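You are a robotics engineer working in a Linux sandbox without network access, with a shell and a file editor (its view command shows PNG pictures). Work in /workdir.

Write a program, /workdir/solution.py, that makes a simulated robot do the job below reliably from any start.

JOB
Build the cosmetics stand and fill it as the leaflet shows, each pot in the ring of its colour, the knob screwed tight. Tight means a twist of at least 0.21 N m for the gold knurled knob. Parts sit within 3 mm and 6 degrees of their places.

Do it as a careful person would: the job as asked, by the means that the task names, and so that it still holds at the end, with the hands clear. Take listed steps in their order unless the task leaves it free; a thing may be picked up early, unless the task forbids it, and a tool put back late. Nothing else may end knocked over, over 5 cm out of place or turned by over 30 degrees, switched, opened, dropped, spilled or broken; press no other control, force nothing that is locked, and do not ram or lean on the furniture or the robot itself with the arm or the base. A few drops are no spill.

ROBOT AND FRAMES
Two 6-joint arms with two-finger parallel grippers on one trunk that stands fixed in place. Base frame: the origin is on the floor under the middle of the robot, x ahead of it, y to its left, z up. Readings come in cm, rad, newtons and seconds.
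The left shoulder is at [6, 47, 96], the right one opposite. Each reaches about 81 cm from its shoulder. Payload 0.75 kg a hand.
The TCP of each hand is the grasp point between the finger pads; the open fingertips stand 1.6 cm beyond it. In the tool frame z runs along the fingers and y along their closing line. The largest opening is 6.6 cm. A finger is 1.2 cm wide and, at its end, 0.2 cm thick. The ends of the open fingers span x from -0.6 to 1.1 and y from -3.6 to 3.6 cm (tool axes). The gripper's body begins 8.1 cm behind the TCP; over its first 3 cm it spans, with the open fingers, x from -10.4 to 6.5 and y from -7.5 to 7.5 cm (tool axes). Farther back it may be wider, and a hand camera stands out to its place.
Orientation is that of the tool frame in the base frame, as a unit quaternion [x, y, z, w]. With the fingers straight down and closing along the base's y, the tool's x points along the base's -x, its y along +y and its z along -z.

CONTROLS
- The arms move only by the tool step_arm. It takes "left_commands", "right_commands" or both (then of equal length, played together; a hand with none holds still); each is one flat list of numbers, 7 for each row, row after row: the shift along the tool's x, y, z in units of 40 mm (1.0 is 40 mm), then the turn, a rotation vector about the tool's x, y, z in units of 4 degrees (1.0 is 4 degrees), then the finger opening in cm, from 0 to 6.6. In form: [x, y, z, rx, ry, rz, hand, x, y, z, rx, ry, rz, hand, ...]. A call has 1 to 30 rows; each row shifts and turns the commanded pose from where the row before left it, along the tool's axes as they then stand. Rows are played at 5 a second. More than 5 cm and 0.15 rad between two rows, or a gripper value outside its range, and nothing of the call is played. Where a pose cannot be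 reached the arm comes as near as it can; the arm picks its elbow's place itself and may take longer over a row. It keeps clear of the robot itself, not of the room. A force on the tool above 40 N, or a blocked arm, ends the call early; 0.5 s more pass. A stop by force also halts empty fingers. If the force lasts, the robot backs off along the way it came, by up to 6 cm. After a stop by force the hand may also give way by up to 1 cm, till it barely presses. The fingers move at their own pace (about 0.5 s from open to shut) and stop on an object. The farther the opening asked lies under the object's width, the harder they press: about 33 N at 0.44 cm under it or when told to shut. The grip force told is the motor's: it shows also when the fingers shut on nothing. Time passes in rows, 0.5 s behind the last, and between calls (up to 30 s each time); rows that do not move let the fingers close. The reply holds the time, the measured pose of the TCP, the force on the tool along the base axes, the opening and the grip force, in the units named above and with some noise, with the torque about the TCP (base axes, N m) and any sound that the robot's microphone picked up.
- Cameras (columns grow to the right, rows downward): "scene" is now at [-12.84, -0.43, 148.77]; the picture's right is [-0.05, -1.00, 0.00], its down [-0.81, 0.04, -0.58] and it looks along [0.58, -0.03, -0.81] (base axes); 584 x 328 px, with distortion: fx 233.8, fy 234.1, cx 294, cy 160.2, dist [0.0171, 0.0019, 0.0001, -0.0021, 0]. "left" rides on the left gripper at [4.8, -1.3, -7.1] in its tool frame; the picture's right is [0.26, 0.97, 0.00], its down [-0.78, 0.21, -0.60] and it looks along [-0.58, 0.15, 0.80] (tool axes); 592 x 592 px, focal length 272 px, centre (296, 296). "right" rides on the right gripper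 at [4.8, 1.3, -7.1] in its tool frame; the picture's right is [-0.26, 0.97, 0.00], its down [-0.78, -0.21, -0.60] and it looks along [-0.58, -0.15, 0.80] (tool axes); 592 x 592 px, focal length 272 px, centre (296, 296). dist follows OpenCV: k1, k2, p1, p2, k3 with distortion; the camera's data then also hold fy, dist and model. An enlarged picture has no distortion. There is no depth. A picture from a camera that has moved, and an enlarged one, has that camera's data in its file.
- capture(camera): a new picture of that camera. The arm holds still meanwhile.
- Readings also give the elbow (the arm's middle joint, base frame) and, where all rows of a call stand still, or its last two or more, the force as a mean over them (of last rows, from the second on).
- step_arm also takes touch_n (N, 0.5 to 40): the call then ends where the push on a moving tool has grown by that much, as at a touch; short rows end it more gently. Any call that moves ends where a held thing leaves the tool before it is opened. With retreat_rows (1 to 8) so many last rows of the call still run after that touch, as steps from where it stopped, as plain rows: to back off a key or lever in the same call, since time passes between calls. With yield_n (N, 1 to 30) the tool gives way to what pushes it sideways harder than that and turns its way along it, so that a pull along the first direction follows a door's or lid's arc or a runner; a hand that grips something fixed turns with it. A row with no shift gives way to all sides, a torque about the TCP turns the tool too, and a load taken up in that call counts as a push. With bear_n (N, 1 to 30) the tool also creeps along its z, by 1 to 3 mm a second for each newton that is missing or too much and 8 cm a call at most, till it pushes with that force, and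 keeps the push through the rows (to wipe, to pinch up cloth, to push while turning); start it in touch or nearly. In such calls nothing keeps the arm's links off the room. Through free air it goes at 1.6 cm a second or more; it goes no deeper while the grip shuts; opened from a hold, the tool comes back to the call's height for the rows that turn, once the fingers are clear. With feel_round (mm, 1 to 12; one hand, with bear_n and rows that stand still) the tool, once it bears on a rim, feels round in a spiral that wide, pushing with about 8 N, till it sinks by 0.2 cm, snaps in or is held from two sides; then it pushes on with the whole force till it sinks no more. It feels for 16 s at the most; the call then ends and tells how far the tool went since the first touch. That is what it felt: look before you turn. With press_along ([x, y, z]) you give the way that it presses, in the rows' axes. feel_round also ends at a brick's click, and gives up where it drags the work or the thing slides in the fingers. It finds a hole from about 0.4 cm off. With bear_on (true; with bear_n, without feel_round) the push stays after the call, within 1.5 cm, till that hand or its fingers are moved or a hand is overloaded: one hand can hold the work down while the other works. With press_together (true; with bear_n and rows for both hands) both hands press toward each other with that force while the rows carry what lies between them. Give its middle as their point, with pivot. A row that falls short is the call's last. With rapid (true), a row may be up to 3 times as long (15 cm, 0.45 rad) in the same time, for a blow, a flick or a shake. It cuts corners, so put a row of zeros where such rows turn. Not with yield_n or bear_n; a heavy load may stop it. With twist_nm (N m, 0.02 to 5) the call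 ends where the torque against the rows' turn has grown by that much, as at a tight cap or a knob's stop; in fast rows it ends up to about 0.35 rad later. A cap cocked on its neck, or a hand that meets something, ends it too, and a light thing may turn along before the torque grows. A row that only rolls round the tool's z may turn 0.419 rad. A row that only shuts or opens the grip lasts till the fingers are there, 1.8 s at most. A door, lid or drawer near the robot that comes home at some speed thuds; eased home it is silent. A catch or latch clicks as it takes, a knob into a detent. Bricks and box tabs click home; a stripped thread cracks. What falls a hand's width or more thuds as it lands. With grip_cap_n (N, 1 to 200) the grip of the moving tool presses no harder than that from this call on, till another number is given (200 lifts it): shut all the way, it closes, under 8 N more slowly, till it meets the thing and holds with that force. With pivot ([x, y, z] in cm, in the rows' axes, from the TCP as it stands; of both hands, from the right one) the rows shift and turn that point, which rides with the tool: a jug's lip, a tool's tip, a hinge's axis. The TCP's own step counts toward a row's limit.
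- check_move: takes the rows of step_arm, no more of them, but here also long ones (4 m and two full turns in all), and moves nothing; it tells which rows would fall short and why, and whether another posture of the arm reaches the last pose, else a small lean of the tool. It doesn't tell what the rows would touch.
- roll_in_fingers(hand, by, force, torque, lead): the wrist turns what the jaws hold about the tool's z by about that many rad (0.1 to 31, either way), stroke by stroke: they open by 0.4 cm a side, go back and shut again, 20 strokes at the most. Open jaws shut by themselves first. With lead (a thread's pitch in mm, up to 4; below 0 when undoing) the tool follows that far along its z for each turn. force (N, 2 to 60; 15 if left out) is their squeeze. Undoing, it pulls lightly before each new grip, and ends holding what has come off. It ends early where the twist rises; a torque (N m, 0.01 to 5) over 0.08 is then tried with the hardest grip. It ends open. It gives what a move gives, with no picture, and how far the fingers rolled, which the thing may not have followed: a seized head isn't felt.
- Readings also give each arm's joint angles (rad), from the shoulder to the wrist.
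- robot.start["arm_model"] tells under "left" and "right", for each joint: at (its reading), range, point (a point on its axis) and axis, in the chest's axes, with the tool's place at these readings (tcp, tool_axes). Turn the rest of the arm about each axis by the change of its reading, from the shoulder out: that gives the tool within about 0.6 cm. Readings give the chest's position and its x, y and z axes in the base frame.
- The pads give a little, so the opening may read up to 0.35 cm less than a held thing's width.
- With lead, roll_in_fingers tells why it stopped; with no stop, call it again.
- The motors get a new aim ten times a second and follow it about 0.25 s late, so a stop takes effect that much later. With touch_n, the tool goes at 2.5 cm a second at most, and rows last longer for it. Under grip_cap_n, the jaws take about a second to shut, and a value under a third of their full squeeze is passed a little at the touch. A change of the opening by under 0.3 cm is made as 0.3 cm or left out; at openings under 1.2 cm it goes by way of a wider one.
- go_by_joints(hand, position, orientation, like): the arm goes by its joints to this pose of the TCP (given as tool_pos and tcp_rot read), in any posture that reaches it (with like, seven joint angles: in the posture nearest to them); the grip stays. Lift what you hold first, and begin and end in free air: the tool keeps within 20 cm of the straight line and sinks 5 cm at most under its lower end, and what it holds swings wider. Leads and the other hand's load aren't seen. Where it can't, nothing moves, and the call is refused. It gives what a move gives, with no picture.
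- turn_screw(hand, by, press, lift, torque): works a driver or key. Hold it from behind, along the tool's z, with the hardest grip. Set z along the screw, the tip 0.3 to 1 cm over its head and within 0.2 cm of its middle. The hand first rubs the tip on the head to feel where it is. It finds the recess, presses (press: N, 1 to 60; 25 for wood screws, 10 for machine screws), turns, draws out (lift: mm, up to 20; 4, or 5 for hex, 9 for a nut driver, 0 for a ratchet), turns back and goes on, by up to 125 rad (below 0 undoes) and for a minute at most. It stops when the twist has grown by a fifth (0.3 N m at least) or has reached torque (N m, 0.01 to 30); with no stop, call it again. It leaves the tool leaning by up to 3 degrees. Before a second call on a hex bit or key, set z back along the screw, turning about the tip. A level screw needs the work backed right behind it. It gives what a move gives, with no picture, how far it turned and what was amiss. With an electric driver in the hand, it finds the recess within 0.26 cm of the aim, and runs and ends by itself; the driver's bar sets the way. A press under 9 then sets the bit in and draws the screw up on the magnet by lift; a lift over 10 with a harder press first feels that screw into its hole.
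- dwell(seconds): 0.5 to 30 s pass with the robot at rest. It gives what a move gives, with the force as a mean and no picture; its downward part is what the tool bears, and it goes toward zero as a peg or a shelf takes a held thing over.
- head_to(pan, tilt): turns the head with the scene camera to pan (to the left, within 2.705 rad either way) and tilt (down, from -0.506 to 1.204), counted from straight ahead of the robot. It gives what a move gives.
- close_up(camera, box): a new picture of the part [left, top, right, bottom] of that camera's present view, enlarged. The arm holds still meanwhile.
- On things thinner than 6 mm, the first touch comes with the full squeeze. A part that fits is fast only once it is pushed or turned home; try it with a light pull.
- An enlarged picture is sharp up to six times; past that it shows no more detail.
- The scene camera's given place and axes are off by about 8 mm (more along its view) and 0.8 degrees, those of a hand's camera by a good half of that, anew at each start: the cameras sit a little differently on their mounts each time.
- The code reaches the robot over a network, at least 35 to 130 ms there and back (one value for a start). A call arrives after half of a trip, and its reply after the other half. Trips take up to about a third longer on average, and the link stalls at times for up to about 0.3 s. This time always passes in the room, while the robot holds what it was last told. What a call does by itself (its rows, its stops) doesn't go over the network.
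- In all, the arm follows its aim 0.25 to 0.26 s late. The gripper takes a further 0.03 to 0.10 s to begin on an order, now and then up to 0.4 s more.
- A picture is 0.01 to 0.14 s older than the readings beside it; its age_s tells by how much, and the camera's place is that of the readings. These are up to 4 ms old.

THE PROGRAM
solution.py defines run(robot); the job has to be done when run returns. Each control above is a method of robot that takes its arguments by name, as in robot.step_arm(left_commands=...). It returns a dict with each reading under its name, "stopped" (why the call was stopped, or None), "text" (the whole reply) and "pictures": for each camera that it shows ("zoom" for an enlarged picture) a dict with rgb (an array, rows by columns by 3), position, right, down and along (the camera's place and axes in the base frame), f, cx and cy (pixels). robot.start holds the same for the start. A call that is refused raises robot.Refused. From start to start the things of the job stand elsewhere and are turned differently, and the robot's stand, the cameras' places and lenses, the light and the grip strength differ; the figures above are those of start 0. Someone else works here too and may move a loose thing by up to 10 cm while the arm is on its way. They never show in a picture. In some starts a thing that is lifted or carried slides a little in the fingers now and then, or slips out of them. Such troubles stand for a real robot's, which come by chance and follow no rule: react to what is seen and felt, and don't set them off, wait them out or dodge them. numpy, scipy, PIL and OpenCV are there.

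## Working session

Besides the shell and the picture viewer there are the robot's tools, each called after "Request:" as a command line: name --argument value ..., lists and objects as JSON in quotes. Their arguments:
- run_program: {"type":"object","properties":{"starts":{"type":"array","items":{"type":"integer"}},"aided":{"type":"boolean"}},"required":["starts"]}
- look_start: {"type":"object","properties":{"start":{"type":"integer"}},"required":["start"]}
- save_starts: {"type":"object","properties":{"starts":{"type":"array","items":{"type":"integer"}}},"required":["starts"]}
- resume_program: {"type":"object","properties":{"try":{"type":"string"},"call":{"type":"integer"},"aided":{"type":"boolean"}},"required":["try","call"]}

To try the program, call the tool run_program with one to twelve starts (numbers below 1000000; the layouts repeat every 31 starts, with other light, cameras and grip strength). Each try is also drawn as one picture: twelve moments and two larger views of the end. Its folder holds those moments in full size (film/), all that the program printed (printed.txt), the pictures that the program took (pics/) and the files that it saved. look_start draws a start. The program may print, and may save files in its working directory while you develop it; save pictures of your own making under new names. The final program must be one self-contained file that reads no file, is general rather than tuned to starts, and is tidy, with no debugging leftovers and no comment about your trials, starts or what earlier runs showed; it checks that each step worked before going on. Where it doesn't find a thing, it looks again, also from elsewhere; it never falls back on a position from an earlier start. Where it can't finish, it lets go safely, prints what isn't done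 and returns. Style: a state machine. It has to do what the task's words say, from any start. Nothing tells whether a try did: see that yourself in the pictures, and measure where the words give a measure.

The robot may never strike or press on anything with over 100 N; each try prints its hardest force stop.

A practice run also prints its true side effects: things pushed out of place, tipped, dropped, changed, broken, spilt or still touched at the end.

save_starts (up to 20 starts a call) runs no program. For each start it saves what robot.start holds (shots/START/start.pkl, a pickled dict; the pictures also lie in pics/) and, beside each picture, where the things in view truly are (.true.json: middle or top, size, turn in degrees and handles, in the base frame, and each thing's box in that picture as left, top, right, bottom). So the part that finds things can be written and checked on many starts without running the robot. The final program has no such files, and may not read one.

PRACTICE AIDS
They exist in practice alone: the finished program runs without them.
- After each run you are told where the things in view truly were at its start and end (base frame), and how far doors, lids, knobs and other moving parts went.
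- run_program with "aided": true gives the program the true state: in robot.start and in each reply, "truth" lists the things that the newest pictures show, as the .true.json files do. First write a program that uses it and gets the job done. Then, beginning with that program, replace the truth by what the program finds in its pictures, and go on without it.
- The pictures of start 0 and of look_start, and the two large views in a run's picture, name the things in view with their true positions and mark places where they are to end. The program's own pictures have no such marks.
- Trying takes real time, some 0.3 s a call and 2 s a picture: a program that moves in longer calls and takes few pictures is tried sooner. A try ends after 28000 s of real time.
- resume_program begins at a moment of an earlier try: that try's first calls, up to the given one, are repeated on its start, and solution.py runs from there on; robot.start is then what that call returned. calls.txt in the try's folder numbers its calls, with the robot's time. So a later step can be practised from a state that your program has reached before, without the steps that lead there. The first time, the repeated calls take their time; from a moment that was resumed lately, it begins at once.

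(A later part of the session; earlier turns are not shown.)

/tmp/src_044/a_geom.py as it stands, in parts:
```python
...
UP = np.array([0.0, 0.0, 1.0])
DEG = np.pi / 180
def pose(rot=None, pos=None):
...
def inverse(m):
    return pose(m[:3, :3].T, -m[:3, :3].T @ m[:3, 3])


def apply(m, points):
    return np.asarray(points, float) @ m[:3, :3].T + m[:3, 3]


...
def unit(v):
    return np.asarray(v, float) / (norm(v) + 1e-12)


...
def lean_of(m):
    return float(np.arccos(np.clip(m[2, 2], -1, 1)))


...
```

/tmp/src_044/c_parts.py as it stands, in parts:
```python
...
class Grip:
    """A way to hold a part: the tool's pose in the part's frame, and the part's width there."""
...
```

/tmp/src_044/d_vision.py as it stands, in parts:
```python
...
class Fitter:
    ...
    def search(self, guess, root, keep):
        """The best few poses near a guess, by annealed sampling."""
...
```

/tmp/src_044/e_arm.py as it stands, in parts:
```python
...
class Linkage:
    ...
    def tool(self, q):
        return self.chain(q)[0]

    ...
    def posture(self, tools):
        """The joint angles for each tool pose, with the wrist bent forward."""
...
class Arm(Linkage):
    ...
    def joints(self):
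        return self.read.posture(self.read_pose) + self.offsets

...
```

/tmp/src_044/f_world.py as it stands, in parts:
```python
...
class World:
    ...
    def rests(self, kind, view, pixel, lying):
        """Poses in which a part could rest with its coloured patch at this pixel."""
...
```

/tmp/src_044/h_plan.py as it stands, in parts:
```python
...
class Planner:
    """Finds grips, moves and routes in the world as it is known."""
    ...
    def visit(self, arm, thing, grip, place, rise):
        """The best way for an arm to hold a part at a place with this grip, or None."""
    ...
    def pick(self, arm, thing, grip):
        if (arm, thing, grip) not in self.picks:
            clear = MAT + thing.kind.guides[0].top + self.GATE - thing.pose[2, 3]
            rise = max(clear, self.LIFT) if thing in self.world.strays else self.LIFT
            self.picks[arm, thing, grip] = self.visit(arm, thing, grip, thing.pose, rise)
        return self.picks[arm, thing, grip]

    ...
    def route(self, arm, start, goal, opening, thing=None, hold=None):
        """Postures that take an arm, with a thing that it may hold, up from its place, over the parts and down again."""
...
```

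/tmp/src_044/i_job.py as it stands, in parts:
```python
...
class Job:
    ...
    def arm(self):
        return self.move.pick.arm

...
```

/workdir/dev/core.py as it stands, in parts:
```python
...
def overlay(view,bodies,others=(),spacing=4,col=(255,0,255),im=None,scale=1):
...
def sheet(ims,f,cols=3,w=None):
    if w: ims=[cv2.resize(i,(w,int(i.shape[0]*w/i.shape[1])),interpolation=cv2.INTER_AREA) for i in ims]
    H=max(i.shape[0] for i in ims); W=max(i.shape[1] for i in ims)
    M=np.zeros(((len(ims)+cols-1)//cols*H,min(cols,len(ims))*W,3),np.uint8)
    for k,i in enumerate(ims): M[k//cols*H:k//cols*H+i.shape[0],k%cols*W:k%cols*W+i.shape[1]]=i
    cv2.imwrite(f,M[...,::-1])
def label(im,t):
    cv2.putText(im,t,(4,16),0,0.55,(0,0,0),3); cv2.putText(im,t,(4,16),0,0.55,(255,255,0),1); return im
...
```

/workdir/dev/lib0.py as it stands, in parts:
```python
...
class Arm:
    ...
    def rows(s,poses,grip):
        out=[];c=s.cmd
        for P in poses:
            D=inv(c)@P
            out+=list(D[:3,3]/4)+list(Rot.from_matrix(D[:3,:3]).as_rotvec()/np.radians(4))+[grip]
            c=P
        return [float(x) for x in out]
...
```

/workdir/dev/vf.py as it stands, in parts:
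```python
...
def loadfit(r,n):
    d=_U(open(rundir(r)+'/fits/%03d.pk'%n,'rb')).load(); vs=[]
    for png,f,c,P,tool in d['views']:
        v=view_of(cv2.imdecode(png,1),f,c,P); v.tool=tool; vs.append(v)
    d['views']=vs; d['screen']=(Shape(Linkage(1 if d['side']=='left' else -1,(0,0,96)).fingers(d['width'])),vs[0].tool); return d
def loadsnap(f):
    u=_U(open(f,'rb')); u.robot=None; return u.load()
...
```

```bash
cd /workdir/dev; grep -E "^INSERT|glide c108|feel|^LINE_UP c11|glide c11[4-9]|glide c12|TROUBLE|grip 0|^RELEASE c1[12]" ../runs/044_start29/trace.txt | sed -n '/INSERT c1080/,$p' | grep -v "no place" | sed -E 's/ +/ /g' | cut -c1-260 | head -36; python3 vf.py 044_start29 351 353 385 390
```

```text
INSERT c1080 t1464 real2011 
 glide c1081 [0.0, 0.0, -1.83] got [0.16, -0.28, -0.91] F [5.0, -8.0, 15.0] w 2.21 rel goal [0.5, 0.08, 1.68] [-0.3, -1.1, 0.0]
 feel c1082 t1484 rel goal [0.97, 0.01, 0.97] [-0.1, -3.0, -0.0] F [-2.0, 3.0, -1.0] | stopped in row 2 (left hand): it sank and bears again, or is held from two sides; the commanded pose is now the measured one
 glide c1083 [0.0, 0.0, -0.22] got [0.03, -0.03, 0.01] F [2.0, -2.0, 2.0] w 2.21 rel goal [1.02, 0.02, 0.98] [-0.1, -3.1, 0.0]
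 glide c1084 [0.0, 0.0, -0.23] got [0.05, -0.03, 0.01] F [1.0, -2.0, 4.0] w 2.21 rel goal [1.08, 0.03, 0.99] [-0.2, -3.5, -0.0]
 glide c1085 [0.0, 0.0, -0.23] got [0.01, -0.04, -0.01] F [1.0, -1.0, 5.0] w 2.21 rel goal [1.13, 0.02, 0.97] [-0.2, -3.6, 0.0]
 glide c1086 [0.0, 0.0, -0.22] got [0.04, -0.09, -0.11] F [1.0, -2.0, 5.0] w 2.21 rel goal [1.23, -0.0, 0.86] [-0.2, -3.7, 0.0]
 TROUBLE the washer is not to be seen in the hand
 TROUBLE the washer is not to be seen in the hand
RELEASE c1118 t1535 real2187 
 grip 0.0 -> 2.29 28.8 tool moved [0.14, -0.08, 0.03]
LINE_UP c1140 t1563 real2226 
INSERT c1147 t1569 real2240 
 glide c1148 [0.0, 0.0, -1.77] got [0.04, -0.09, -1.09] F [2.0, -5.0, 11.0] w 2.29 rel goal [0.13, 0.02, 1.43] [-0.2, -0.7, 0.0]
 glide c1149 [0.0, 0.0, -0.68] got [0.01, -0.04, -0.13] F [2.0, -3.0, 18.0] w 2.29 rel goal [0.17, 0.0, 1.3] [-0.3, -1.0, -0.0]
 feel c1150 t1591 rel goal [-0.34, -0.19, 1.17] [0.2, -0.7, 0.0] F [-2.0, 3.0, 11.0] | head pan, tilt: [0.002, 0.899]
 glide c1151 [0.0, 0.0, 2.42] got [-0.42, -0.12, 1.28] F [-9.0, 16.0, -5.0] w 2.29 rel goal [-0.54, -0.6, 2.45] [-0.0, 0.2, -0.0]
 glide c1152 [0.0, 0.0, 1.13] got [-0.06, 0.09, 0.88] F [-8.0, 13.0, -5.0] w 2.29 rel goal [-0.65, -0.59, 3.34] [0.0, 0.3, 0.0]
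LINE_UP c1152 t1594 real2320 
 TROUBLE the washer is not to be seen in the hand
 glide c1157 [0.83, 0.02, 1.56] got [0.68, 0.15, 1.84] F [-12.0, 18.0, -6.0] w 2.29 rel goal [-0.29, -0.0, 5.27] [-0.1, 0.0, 0.0]
LINE_UP c1165 t1612 real2351 
 TROUBLE the washer is not to be seen in the hand
 glide c1170 [0.36, 0.4, 0.94] got [0.29, 0.39, 0.32] F [-5.0, 8.0, -4.0] w 2.29 rel goal [-0.04, -0.06, 4.36] [-0.3, -0.2, -0.0]
 glide c1184 [0.0, 0.0, -0.93] got [0.01, 0.07, -0.51] F [-2.0, 0.0, 11.0] w 2.29 
 glide c1185 [0.0, 0.0, -0.43] got [0.1, 0.17, -0.47] F [-0.0, 1.0, 9.0] w 2.29 
RELEASE c1185 t1643 real2406 
 glide c1187 [0.02, 1.22, 7.59] got [-0.73, 1.2, 6.12] F [10.0, -7.0, -6.0] w 3.99 
 glide c1202 [-0.02, -1.4, -2.15] got [0.04, -1.39, -2.08] F [-8.0, 6.0, 5.0] w 3.99 
 glide c1203 [-0.07, -0.31, -0.59] got [0.06, -0.24, -0.57] F [-8.0, 5.0, 5.0] w 3.99 
 glide c1204 [-0.13, -0.23, -0.28] got [-0.03, -0.25, -0.21] F [-4.0, 3.0, 5.0] w 3.99 
 grip 0.0 -> 2.29 28.7 tool moved [0.01, -0.01, -0.05]
 glide c1206 [0.0, 0.0, 4.6] got [-0.38, 0.17, 3.2] F [-0.0, -0.0, -7.0] w 2.29 rel goal [-16.6, 5.74, -14.89] [-1.2, 0.9, -0.0]
 glide c1207 [0.0, 0.0, 1.4] got [0.02, -0.04, 1.24] F [1.0, 0.0, -8.0] w 2.29 rel goal [-16.58, 5.7, -13.65] [-1.3, 0.9, -0.0]
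INSERT c1221 t1686 real2464 
 glide c1222 [0.0, 0.0, -1.57] got [0.03, -0.08, -0.77] F [-1.0, -0.0, 10.0] w 2.26 rel goal [0.08, 0.01, 1.56] [-0.6, -0.9, -0.0]
```

View /workdir/v/a.png

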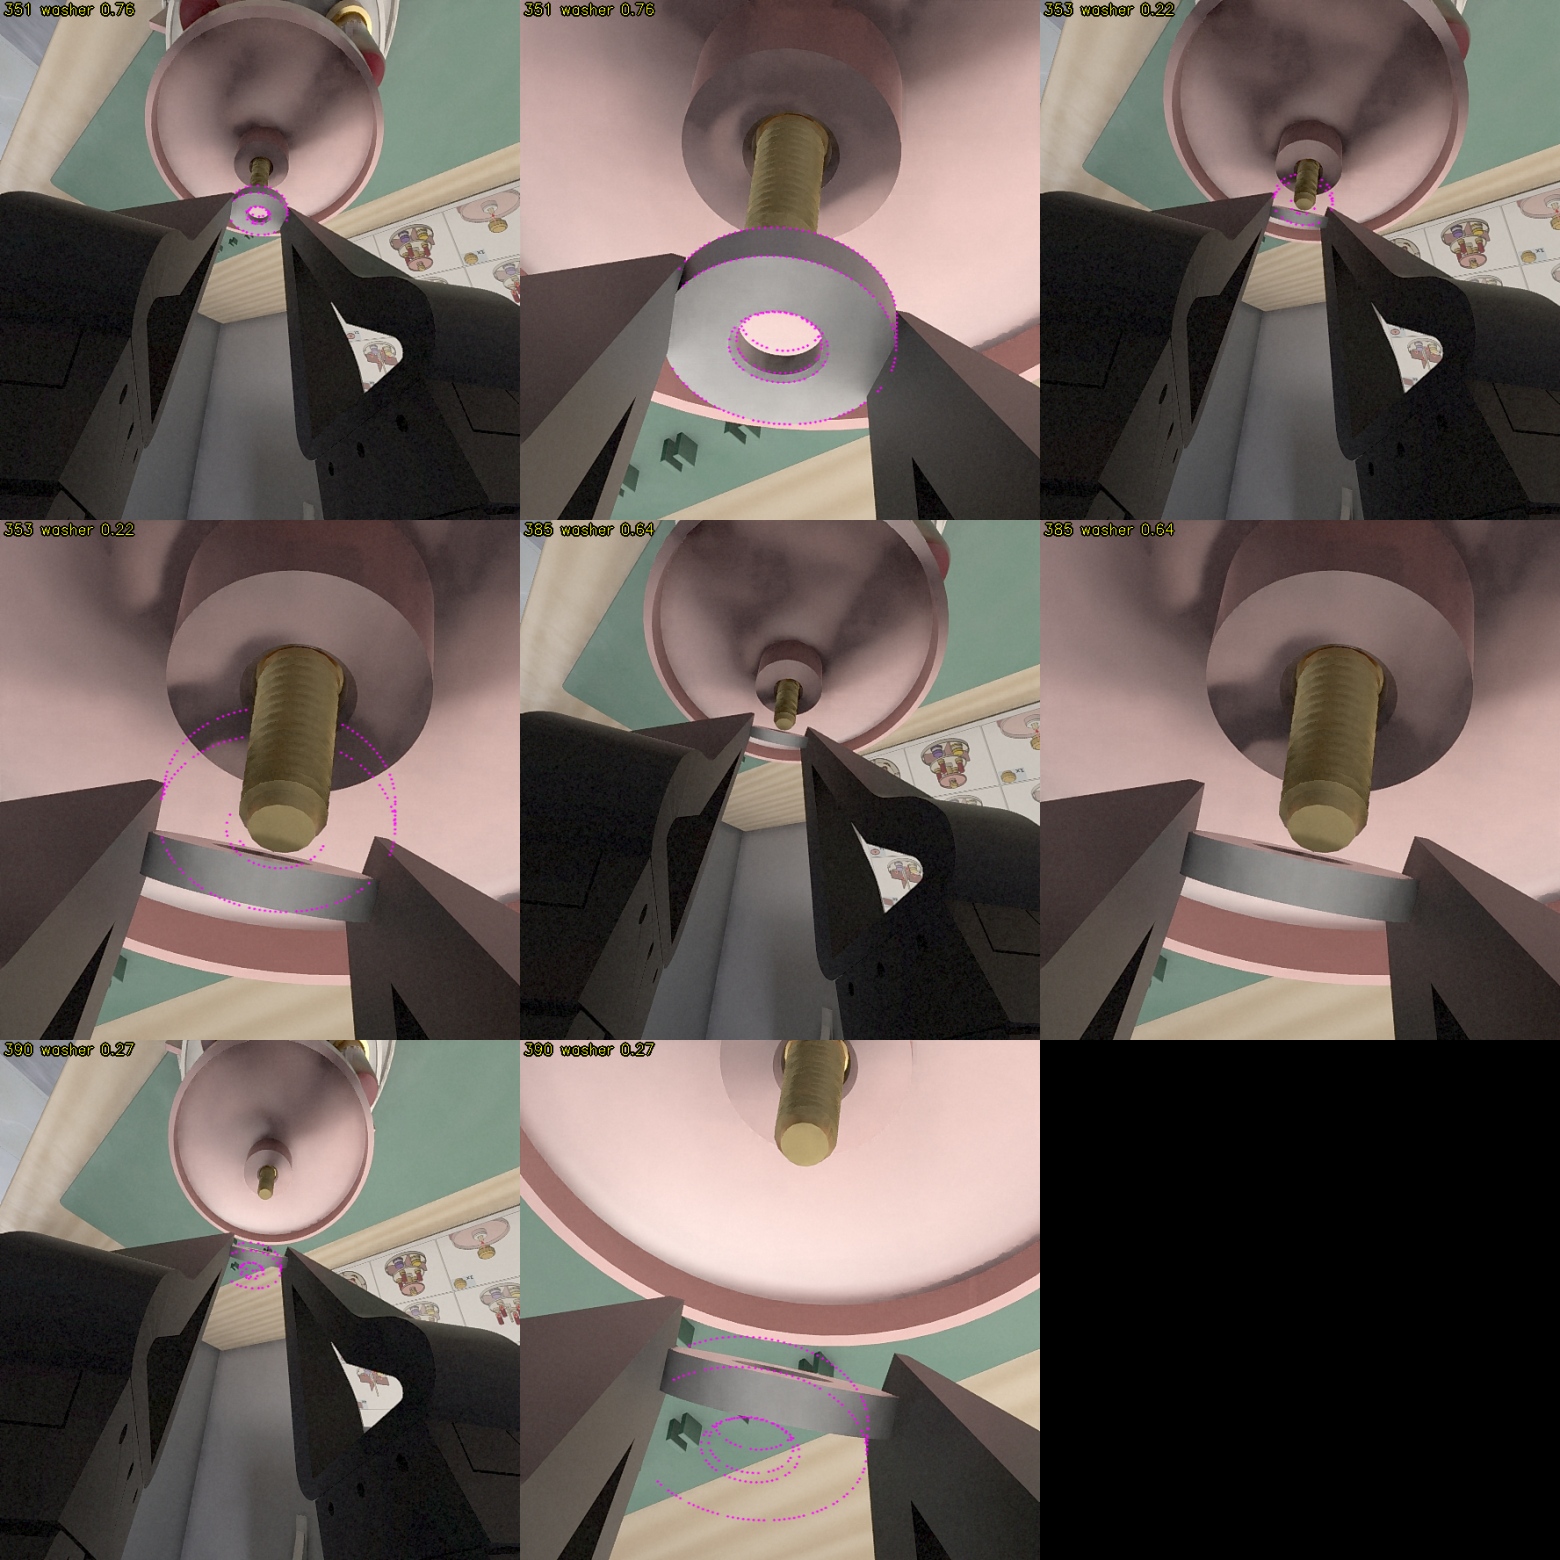

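```bash
cd /workdir/dev; cat vf.py; grep -B4 -E "^INSERT c(1147|1221)" ../runs/044_start29/trace.txt | sed -E 's/ +/ /g' | cut -c1-150; sed -n '/^INSERT c1221/,$p' ../runs/044_start29/trace.txt | grep -v "fit\|no place\|^RECOVER\|^SURVEY\|^REPLAN" | sed -E 's/ +/ /g' | cut -c1-200 | head -30
```

```text
"""vf.py RUN fit numbers... -> v/a.png overlays ('raw' flag: no overlay)"""
import sys,os,glob; sys.path.insert(0,'/workdir/dev')
import core; from core import *
exec(open('/workdir/dev/hooks.py').read().split('_log=open')[0])
def rundir(r): return glob.glob('/workdir/runs/%s*'%r)[0]
def loadfit(r,n):
    d=_U(open(rundir(r)+'/fits/%03d.pk'%n,'rb')).load(); vs=[]
    for png,f,c,P,tool in d['views']:
        v=view_of(cv2.imdecode(png,1),f,c,P); v.tool=tool; vs.append(v)
    d['views']=vs; d['screen']=(Shape(Linkage(1 if d['side']=='left' else -1,(0,0,96)).fingers(d['width'])),vs[0].tool); return d
def loadsnap(f):
    u=_U(open(f,'rb')); u.robot=None; return u.load()
import json
def loadpic(f):
    j=json.load(open(f[:-4]+'.json')); j['rgb']=cv2.imread(f)[...,::-1].copy(); return j
def overviews(r):
    fs=sorted(glob.glob(rundir(r)+'/pics/*_zoom.png'),key=lambda f:int(os.path.basename(f).split('_')[0])); out=[]; cur=[]
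    for f in fs:
        j=json.load(open(f[:-4]+'.json'))
        if j['position'][2]>140:
            cur.append(f)
            if len(cur)==6: out.append(cur); cur=[]
    return out
def overview(fs,corr):
    v=View(stitched([loadpic(f) for f in fs])); v.pose=corr@v.pose; return v
if __name__=='__main__':
    ims=[]; args=sys.argv[2:]; raw='raw' in args; last='z' in args; g=[float(a[1:]) for a in args if a[0]=='g']
    for n in map(int,[a for a in args if a.isdigit()]):
        d=loadfit(sys.argv[1],n)
        for v in d['views'][-1:] if last else d['views']:
            im=(255*(v.rgb/255.)**(g[0] if g else .6)).astype(np.uint8)
            if not raw: im=overlay(v,[(s,d['pose']@m) for s,m in d['bodies']],d['others']+[d['screen']],7,im=im)
            ims.append(label(im,'%d %s %.2f'%(n,d['name'],d['match'] or 0)))
    sheet(ims,'/workdir/v/a.png',3 if len(ims)>4 or len(ims)==3 else 2,w=520 if len(ims)>4 else None)
 fit467 foot m0.74 n1320 moved [-0.14, 0.0, 0.0] [0.0, 0.0, -0.2] doubt mm [0.17, 0.16, 0.1]
 settle True rounds 3 miss [0.03, 0.04, 0.05] [-0.1, -0.5, 0.1]
 fit468 washer m0.71 n377 moved [-0.0, 0.0, -0.0] [0.0, 0.0, -0.0] doubt mm [0.13, 0.1, 0.22]
 fit469 foot m0.77 n1316 moved [0.02, 0.01, -0.0] [-0.0, -0.0, -0.0] doubt mm [0.15, 0.14, 0.07]
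INSERT c1147 t1569 real2240 
--
 fit586 foot m0.69 n1106 moved [-0.01, 0.02, 0.01] [0.2, -0.1, 0.1] doubt mm [0.25, 0.26, 0.07]
 settle True rounds 4 miss [-0.01, 0.01, -0.14] [-0.3, -0.3, -0.0]
 fit587 washer m0.81 n352 moved [-0.0, 0.0, 0.0] [0.0, 0.0, -0.0] doubt mm [0.21, 0.18, 0.18]
 fit588 foot m0.74 n1038 moved [0.0, 0.02, 0.01] [0.1, -0.0, 0.6] doubt mm [0.28, 0.25, 0.07]
INSERT c1221 t1686 real2464 
INSERT c1221 t1686 real2464 
 glide c1222 [0.0, 0.0, -1.57] got [0.03, -0.08, -0.77] F [-1.0, -0.0, 10.0] w 2.26 rel goal [0.08, 0.01, 1.56] [-0.6, -0.9, -0.0]
 glide c1223 [0.0, 0.0, -0.81] got [0.04, -0.08, -0.35] F [-1.0, 1.0, 12.0] w 2.21 rel goal [0.18, -0.01, 1.21] [-0.5, -1.5, 0.0]
 feel c1224 t1708 rel goal [0.24, 0.13, 1.21] [-0.4, -1.3, -0.0] F [-11.0, 16.0, 9.0] | head pan, tilt: [0.002, 0.899]
 glide c1225 [0.0, 0.0, 2.38] got [-0.09, 0.09, 0.57] F [-6.0, 7.0, -4.0] w 2.21 rel goal [0.08, 0.12, 1.76] [-0.2, 0.3, -0.0]
 glide c1226 [0.0, 0.0, 1.81] got [-0.12, 0.11, 0.75] F [0.0, 0.0, -7.0] w 2.21 rel goal [-0.11, 0.09, 2.49] [-0.2, 1.6, -0.0]
 glide c1227 [0.0, 0.0, 1.07] got [0.05, 0.04, 1.02] F [0.0, -2.0, -7.0] w 2.21 rel goal [-0.12, 0.15, 3.51] [-0.3, 1.7, 0.0]
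LINE_UP c1227 t1711 real2553 
CARRY c1229 t1711 real2561 
 swing c1230 off 3.0 cm 3.0 deg got [-0.01, 0.03, 0.37] dt 7.8
LINE_UP c1231 t1721 real2573 
CARRY c1233 t1721 real2580 
LINE_UP c1234 t1730 real2591 
GIVE_UP c1341 t1792 real2728 
 grip 3.71 -> 3.7 0.1 tool moved [0.01, 0.01, 0.02]
 glide c1344 [0.0, 0.0, 15.0] got [-0.94, 0.22, 15.36] F [-6.0, 3.0, -11.0] w 3.7 
END c1345 t1800 real2735
```

```bash
cd /workdir/dev; cat > q18.py <<'E'
import vf,sys
from core import *
ims=[]
r=sys.argv[1]
for a in sys.argv[2:]:
    n=int(a); dw=vf.loadfit(r,n); df=vf.loadfit(r,n+1); v=dw['views'][-1]
    im=(255*(v.rgb/255.)**.7).astype(np.uint8)
    W=[(s,dw['pose']@m) for s,m in dw['bodies']]; F=[(s,df['pose']@m) for s,m in df['bodies']]
    im=overlay(v,W,[dw['screen']],9,im=im); im=overlay(v,F,W+[dw['screen']],9,col=(0,255,0),im=im)
    ims.append(label(im,a))
    rel=inverse(df['pose'])@dw['pose']; print(n,'washer in foot frame',rel[:3,3].round(2),'lean',round(lean_of(rel)/DEG,1),'foot lean',round(lean_of(df['pose'])/DEG,2),'foot z',df['pose'][2,3].round(2),'washer in tool',(inverse(v.tool)@dw['pose'])[:3,3].round(2))
sheet(ims,'/workdir/v/a.png',3)
E
python3 q18.py 044_start29 351 468 587
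```

```text
351 washer in foot frame [-0.14  0.14 21.37] lean 0.2 foot lean 0.06 foot z 75.03 washer in tool [ 0.36 -0.06  1.66]
468 washer in foot frame [-0.05  0.02 21.31] lean 0.4 foot lean 0.08 foot z 75.03 washer in tool [ 0.19 -0.06  1.46]
587 washer in foot frame [-0.04 -0.02 21.11] lean 0.4 foot lean 0.1 foot z 75.03 washer in tool [ 0.24 -0.07  1.48]
```

View /workdir/v/a.png

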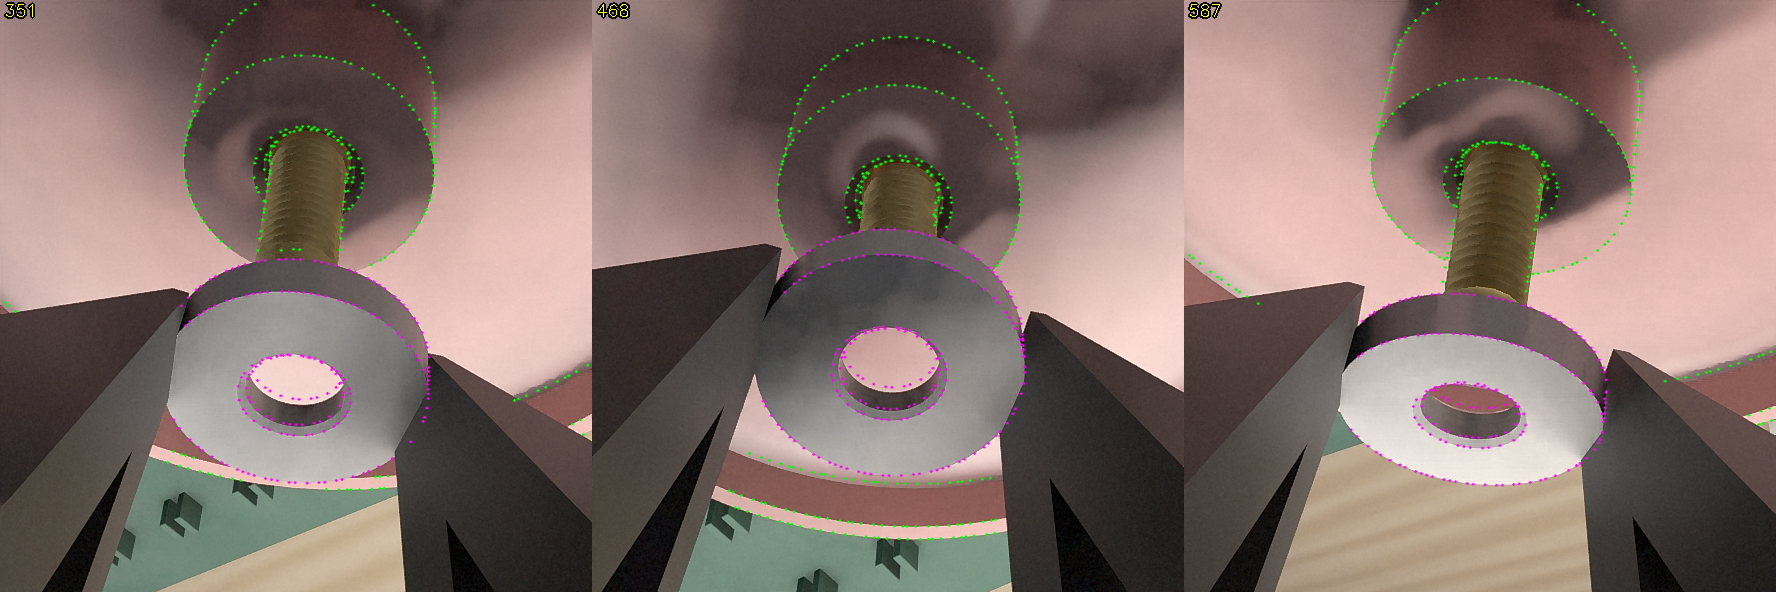

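```bash
cd /workdir/dev; cat > q19.py <<'E'
import sys,glob,re
name=sys.argv[1]
for f in sorted(sum((glob.glob('/workdir/runs/%s_*/trace.txt'%r) for r in sys.argv[2:]),[])):
    L=open(f).read().split('\n'); cur=None; st=None; out=[]; last=''
    for l in L:
        if l and l[0]!=' ':
            st=l.split()[0]
            if st=='PICK':
                cur=name in l and 'ASIDE' not in l
                if cur: out.append('|'+re.search(r' ([lr]\d+) cost',l)[1])
            if cur and st=='INSERT': out.append('['+last+']')
            if cur and st=='RELEASE': out.append('REL')
        elif cur:
            m=re.search(r'settle (\w)\w+ rounds \d+ miss \[(.*?)\]',l)
            if m: last=m[2].replace(' ','').replace('0.','.')
            if st=='INSERT':
                m=re.search(r'(glide|feel).*F \[(.*?)\].*rel goal \[(.*?)\]',l) or None
                if m: x=eval(m[3]); out.append('g(%.2f,%.2f,%.2f F%d)'%(*x,eval(m[2])[2]))
                m=re.search(r'feel.*rel goal \[(.*?)\].*F \[(.*?)\]',l)
                if m: x=eval(m[1]); out.append('FEEL(%.2f,%.2f,%.2f)'%x)
            if 'TROUBLE' in l and out[-1]!='T': out.append('T')
    print(f.split('/')[3],' '.join(out).replace('0.','.')[:330])
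E
python3 q19.py washer 037 038 042 044
```

```text
037_start1 |l20 [.01,.03,-.02] g(.10,.04,1.75 F13) g(.13,.04,1.71 F15) FEEL(-.03,.07,.10) g(-.23,-.03,2.60 F-6) g(-.23,-.03,3.46 F-5) g(-.01,-.01,1.33 F5) g(-.06,-.01,1.18 F4) g(-.02,.01,.61 F4) REL
037_start2 
037_start3 
037_start4 
038_start33 |l20 [.0,.0,.25] g(.16,.01,1.72 F11) g(.22,.01,1.70 F16) FEEL(.04,-.04,.24) REL
038_start34 |l20 [.04,.0,-.1] g(.04,.05,1.05 F5) g(-.11,.00,.51 F4) REL
038_start35 |l20 [-.06,-.01,-.01] g(.16,.02,1.76 F13) g(.20,.04,1.75 F16) FEEL(.25,.06,.18) REL
038_start40 |l10 [.06,-.03,.03] g(.04,-.02,1.18 F4) g(.08,-.02,.71 F4) REL
038_start41 
038_start46 |l20 [-.03,.04,.0] g(.05,.02,1.69 F14) g(.08,.01,1.68 F16) FEEL(.04,-.02,.23) REL
042_start20 |l20 [-.02,-.05,-.17] g(-.10,-.02,1.03 F3) g(-.01,-.01,.88 F4) g(.08,.01,.74 F5) REL
042_start21 |l20 [-.06,.01,.02] g(-.06,.01,.75 F6) REL
042_start22 |l10 [-.04,-.04,-.06] g(-.06,-.02,.78 F5) REL
042_start23 |l10 [.02,-.04,-.13] g(-.09,.02,.70 F5) REL
042_start24 |l10 [-.05,-.03,.06] g(.07,-.01,1.70 F16) FEEL(-.02,-.03,.35) REL
042_start25 |l10 [.02,-.0,.05] g(-.10,.01,.78 F4) REL
044_start26 |l20 [-.04,.02,-.11] g(-.10,.05,.79 F4) REL T
044_start27 |l20 [-.06,-.01,.13] g(-.02,-.02,.63 F4) REL
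044_start28 |l20 [-.06,.03,-.24] g(-.05,.00,.93 F5) g(-.05,.00,.86 F6) g(-.04,.01,.75 F5) REL
044_start29 |l20 [.13,.14,.1] g(.50,.08,1.68 F15) FEEL(.97,.01,.97) g(1.02,.02,.98 F2) g(1.08,.03,.99 F4) g(1.13,.02,.97 F5) g(1.23,-.00,.86 F5) T REL |l10 [.03,.04,.05] g(.13,.02,1.43 F11) g(.17,.00,1.30 F18) FEEL(-.34,-.19,1.17) g(-.54,-.60,2.45 F-5) g(-.65,-.59,3.34 F-5) T REL |l30 [-.01,.01,-.14] g(.08,.01,1.56 F10) g(.18,-.01,1.21 F12)
044_start30 |l20 T |l10 [-.01,-.06,-.14] g(-.13,.03,.48 F3) REL
044_start54 |l10 [-.04,-.03,-.03] g(-.10,.05,.91 F4) g(-.13,.01,.67 F4) REL
```

```bash
cd /workdir/dev; for c in 1152 1227; do grep -A1 "^LINE_UP c$c" ../runs/044_start29/trace.txt | tail -1 | cut -c1-60; done; python3 - <<'E'
import vf,glob,re,os
from core import *
fs=sorted(glob.glob('/workdir/runs/044_start29/pics/*_zoom.png'),key=lambda f:int(os.path.basename(f).split('_')[0]))
print([os.path.basename(f)[:4] for f in fs[-8:]])
L=open('/workdir/runs/044_start29/trace.txt').read().split('\n'); ims=[]
for c in (1152,1227,1234):
    i=[k for k,l in enumerate(L) if l.startswith('LINE_UP c%d'%c)][0]; n=int(L[i+1].split()[0][3:]); d=vf.loadfit('044_start29',n)
    ims.append(label((255*(d['views'][-1].rgb/255.)**.7).astype(np.uint8),str(c)))
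sheet(ims,'/workdir/v/a.png',3,w=420)
E
```

```text
   fit470 washer m0.24 n411 moved [0.19, -0.06, 0.34] [0.3, 
   fit589 washer m0.32 n338 moved [-0.04, -0.1, -0.12] [0.9,
['1398', '1399', '1402', '1403', '1404', '1405', '1406', '1407']
```

View /workdir/v/a.png

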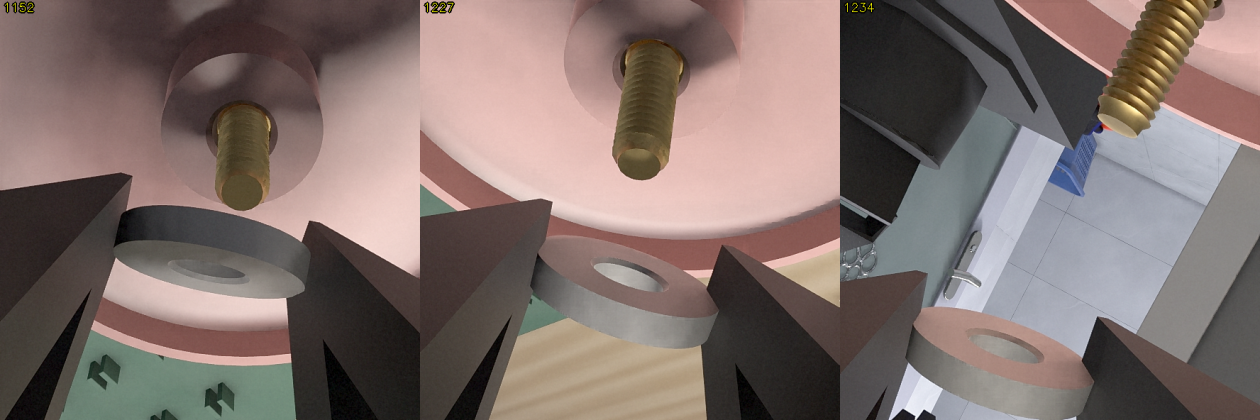

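```bash
cd /workdir/dev; cat > q20.py <<'E'
import vf,sys,glob,re
from core import *
# offset of a held part from the post while it is on it (enter's measure), along the tool's forward direction
name=sys.argv[1]; rows=[]
for d in sorted(sum((glob.glob('/workdir/runs/%s_*'%r) for r in sys.argv[2:]),[])):
    L=open(d+'/trace.txt').read().split('\n'); st=None; r=d.split('/')[-1]; first=True
    for i,l in enumerate(L):
        if l and l[0]!=' ': st=l.split()[0]; first=True
        m=re.match(r'\s+fit(\d+) '+name+r' m([\d.]+)',l)
        if m and st=='INSERT' and float(m[2])>.55 and ' foot ' in L[i+1] and first:
            n=int(m[1]); a=vf.loadfit(r,n); b=vf.loadfit(r,n+1); tool=a['views'][0].tool; first=False
            rel=inverse(b['pose'])@a['pose']; off=b['pose'][:3,:2]@rel[:2,3]; fw=unit(-tool[:3,0]*(1,1,0)); sd=np.cross(UP,fw)
            rows.append((off@fw,off@sd)); print(r[4:],a['side'][0],'%.2f %.2f z%.1f'%(*rows[-1],rel[2,3]),end=' | ')
print(); print(name,'mean',np.mean(rows,0).round(3),'sd',np.std(rows,0).round(3))
E
python3 q20.py washer 038 042 044; for k in knob dish spacer; do python3 q20.py $k 038 042 044 | tail -1; done
```

```text
start33 l -0.16 -0.01 z19.0 | start34 l 0.04 -0.03 z19.9 | start35 l -0.08 0.07 z19.0 | start40 l 0.02 0.01 z19.9 | start46 l -0.04 0.03 z19.0 | start20 l -0.04 0.01 z19.7 | start21 l -0.05 0.02 z19.6 | start22 l -0.03 0.03 z19.6 | start23 l -0.05 0.03 z19.4 | start24 l -0.06 0.01 z19.1 | start25 l -0.06 0.01 z19.5 | start26 l -0.03 0.06 z19.6 | start27 l -0.01 -0.04 z19.4 | start28 l -0.07 -0.03 z19.7 | start30 l -0.10 0.00 z19.3 | start54 l -0.06 0.01 z19.4 | 
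washer mean [-0.049  0.012] sd [0.045 0.028]
knob mean [-0.047  0.011] sd [0.044 0.041]
dish mean [0.001 0.036] sd [0.067 0.052]
spacer mean [-0.006  0.013] sd [0.074 0.062]
```

```bash
cd /workdir/dev; cat > q21.py <<'E'
import vf,sys,glob,re
from core import *
name=sys.argv[1]
for d in sorted(sum((glob.glob('/workdir/runs/%s_*'%r) for r in sys.argv[2:]),[])):
    L=open(d+'/trace.txt').read().split('\n'); st=None; r=d.split('/')[-1]; first=True; g=''
    for i,l in enumerate(L):
        if l and l[0]!=' ': st=l.split()[0]; first=st=='LINE_UP' and prev=='CARRY' if st=='LINE_UP' else False; prev=st
        m=re.match(r'\s+grip 0.0 -> ([\d.]+) ([\d.]+)',l)
        if m: g=m[1]+' '+m[2]
        m=re.match(r'\s+fit(\d+) '+name+r' m([\d.]+)',l)
        if m and first and float(m[2])>.55:
            a=vf.loadfit(r,int(m[1])); h=inverse(a['views'][0].tool)@a['pose']; first=False
            print(r[9:],g,apply(h,(0,0,.2)).round(2),end=' | ')
E
python3 q21.py washer 037 038 042 044; grep -n "pad\|Finger\|finger" ../notes* 2>/dev/null | head
```

```text
33 2.19 31.8 [ 0.04 -0.01  1.26] | 34 2.18 33.2 [ 0.03 -0.    1.35] | 35 2.18 32.8 [0.09 0.01 1.36] | 40 2.18 33.0 [-0.   -0.01  1.39] | 46 2.18 32.6 [ 0.06 -0.03  1.32] | 20 2.21 25.1 [0.18 0.04 1.41] | 21 2.17 33.1 [ 0.05 -0.01  1.34] | 22 2.19 25.8 [-0.14 -0.07  1.22] | 23 2.19 33.0 [ 0.12 -0.03  1.18] | 24 2.18 32.9 [-0.1  -0.05  1.07] | 25 2.18 33.8 [-0.07 -0.05  1.02] | 26 2.2 24.2 [ 0.21 -0.03  1.33] | 27 2.19 33.0 [0.19 0.04 1.35] | 28 2.18 33.3 [0.08 0.05 1.15] | 29 2.19 29.2 [ 0.29 -0.06  1.48] | 29 2.29 28.8 [ 0.15 -0.06  1.26] | 29 2.29 28.7 [ 0.14 -0.07  1.31] | 29 2.29 28.7 [0.44 0.11 2.81] | 29 2.29 28.7 [-0.1  -0.03  1.56] | 30 2.18 32.8 [ 0.32 -0.03  1.25] | 54 2.18 30.1 [ 0.09 -0.01  1.23] | 
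```

```bash
cd /workdir/dev; ls ../runs/044_start29/snap | awk '$1>"1226" && $1<"1260"' | tr '\n' ' '; cat > q22.py <<'E'
import vf,sys,glob
from core import *
for f in ('1229_REPLAN','1233_REPLAN','1236_REPLAN'):
    j=vf.loadsnap('/workdir/runs/044_start29/snap/%s.pk'%f); W=j['world']; A=j['arms']; m=j['move']; arm=m.pick.arm; th=m.thing
    print(f,'q',arm.joints.round(2),'tool',arm.pose[:3,3].round(1),arm.pose[:3,2].round(2),'hold',j['hold'][:3,3].round(2),round(lean_of(j['hold'])/DEG))
P=Planner(W,A); grip=Grip(inverse(j['hold']),2.4,0); th.pose=arm.pose@j['hold']
print('rests',len(P.rests(th,True)))
for r in [m.pick.place]+P.rests(th,True)[:8]:
    v=P.visit(arm,th,grip,r,4); print(r[:3,3].round(1),v and round(v.cost,1), v and bool(P.route(arm,arm.joints,arm.posture(v.above),2.4,th,j['hold'])))
print(bool(P.route(arm,arm.joints,arm.park,2.4,th,j['hold'])),bool(P.route(arm,arm.joints,arm.posture(m.pick.above),2.4,th,j['hold'])))
E
python3 q22.py
```

```text
1227_LINE_UP.pk 1229_CARRY.pk 1229_REPLAN.pk 1231_LINE_UP.pk 1233_CARRY.pk 1233_REPLAN.pk 1234_LINE_UP.pk 1236_RECOVER.pk 1236_REPLAN.pk 1238_SURVEY.pk 1245_RECOVER.pk 1245_REPLAN.pk 1247_SURVEY.pk 1253_RECOVER.pk 1253_REPLAN.pk 1255_SURVEY.pk 1229_REPLAN q [-1.    0.35  1.41  0.06  0.88 -0.11] tool [39.5  1.4 98.7] [ 0.29 -0.38 -0.88] hold [0.49 0.01 1.49] 131
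1233_REPLAN q [-0.87  0.23  1.72 -0.72  0.47  0.78] tool [39.6  1.5 99.8] [ 0.22 -0.73 -0.65] hold [0.62 0.16 2.88] 110
1236_REPLAN q [-0.6   0.58  1.39 -1.28  1.36  1.65] tool [40.6  3.2 99.5] [-0.45 -0.82 -0.34] hold [ 0.32 -0.05  1.15] 98
rests 12
[46.2 16.9 75.8] None None
[55.2 34.2 75. ] None None
[61.8 37.2 75. ] None None
[29.7 16.  74. ] None None
[29.6  9.8 74. ] None None
[41.9 28.1 75. ] None None
[45.2 34.2 75. ] None None
[ 54.6 -36.3  75. ] None None
[ 44.8 -17.8  75. ] None None
True True
```

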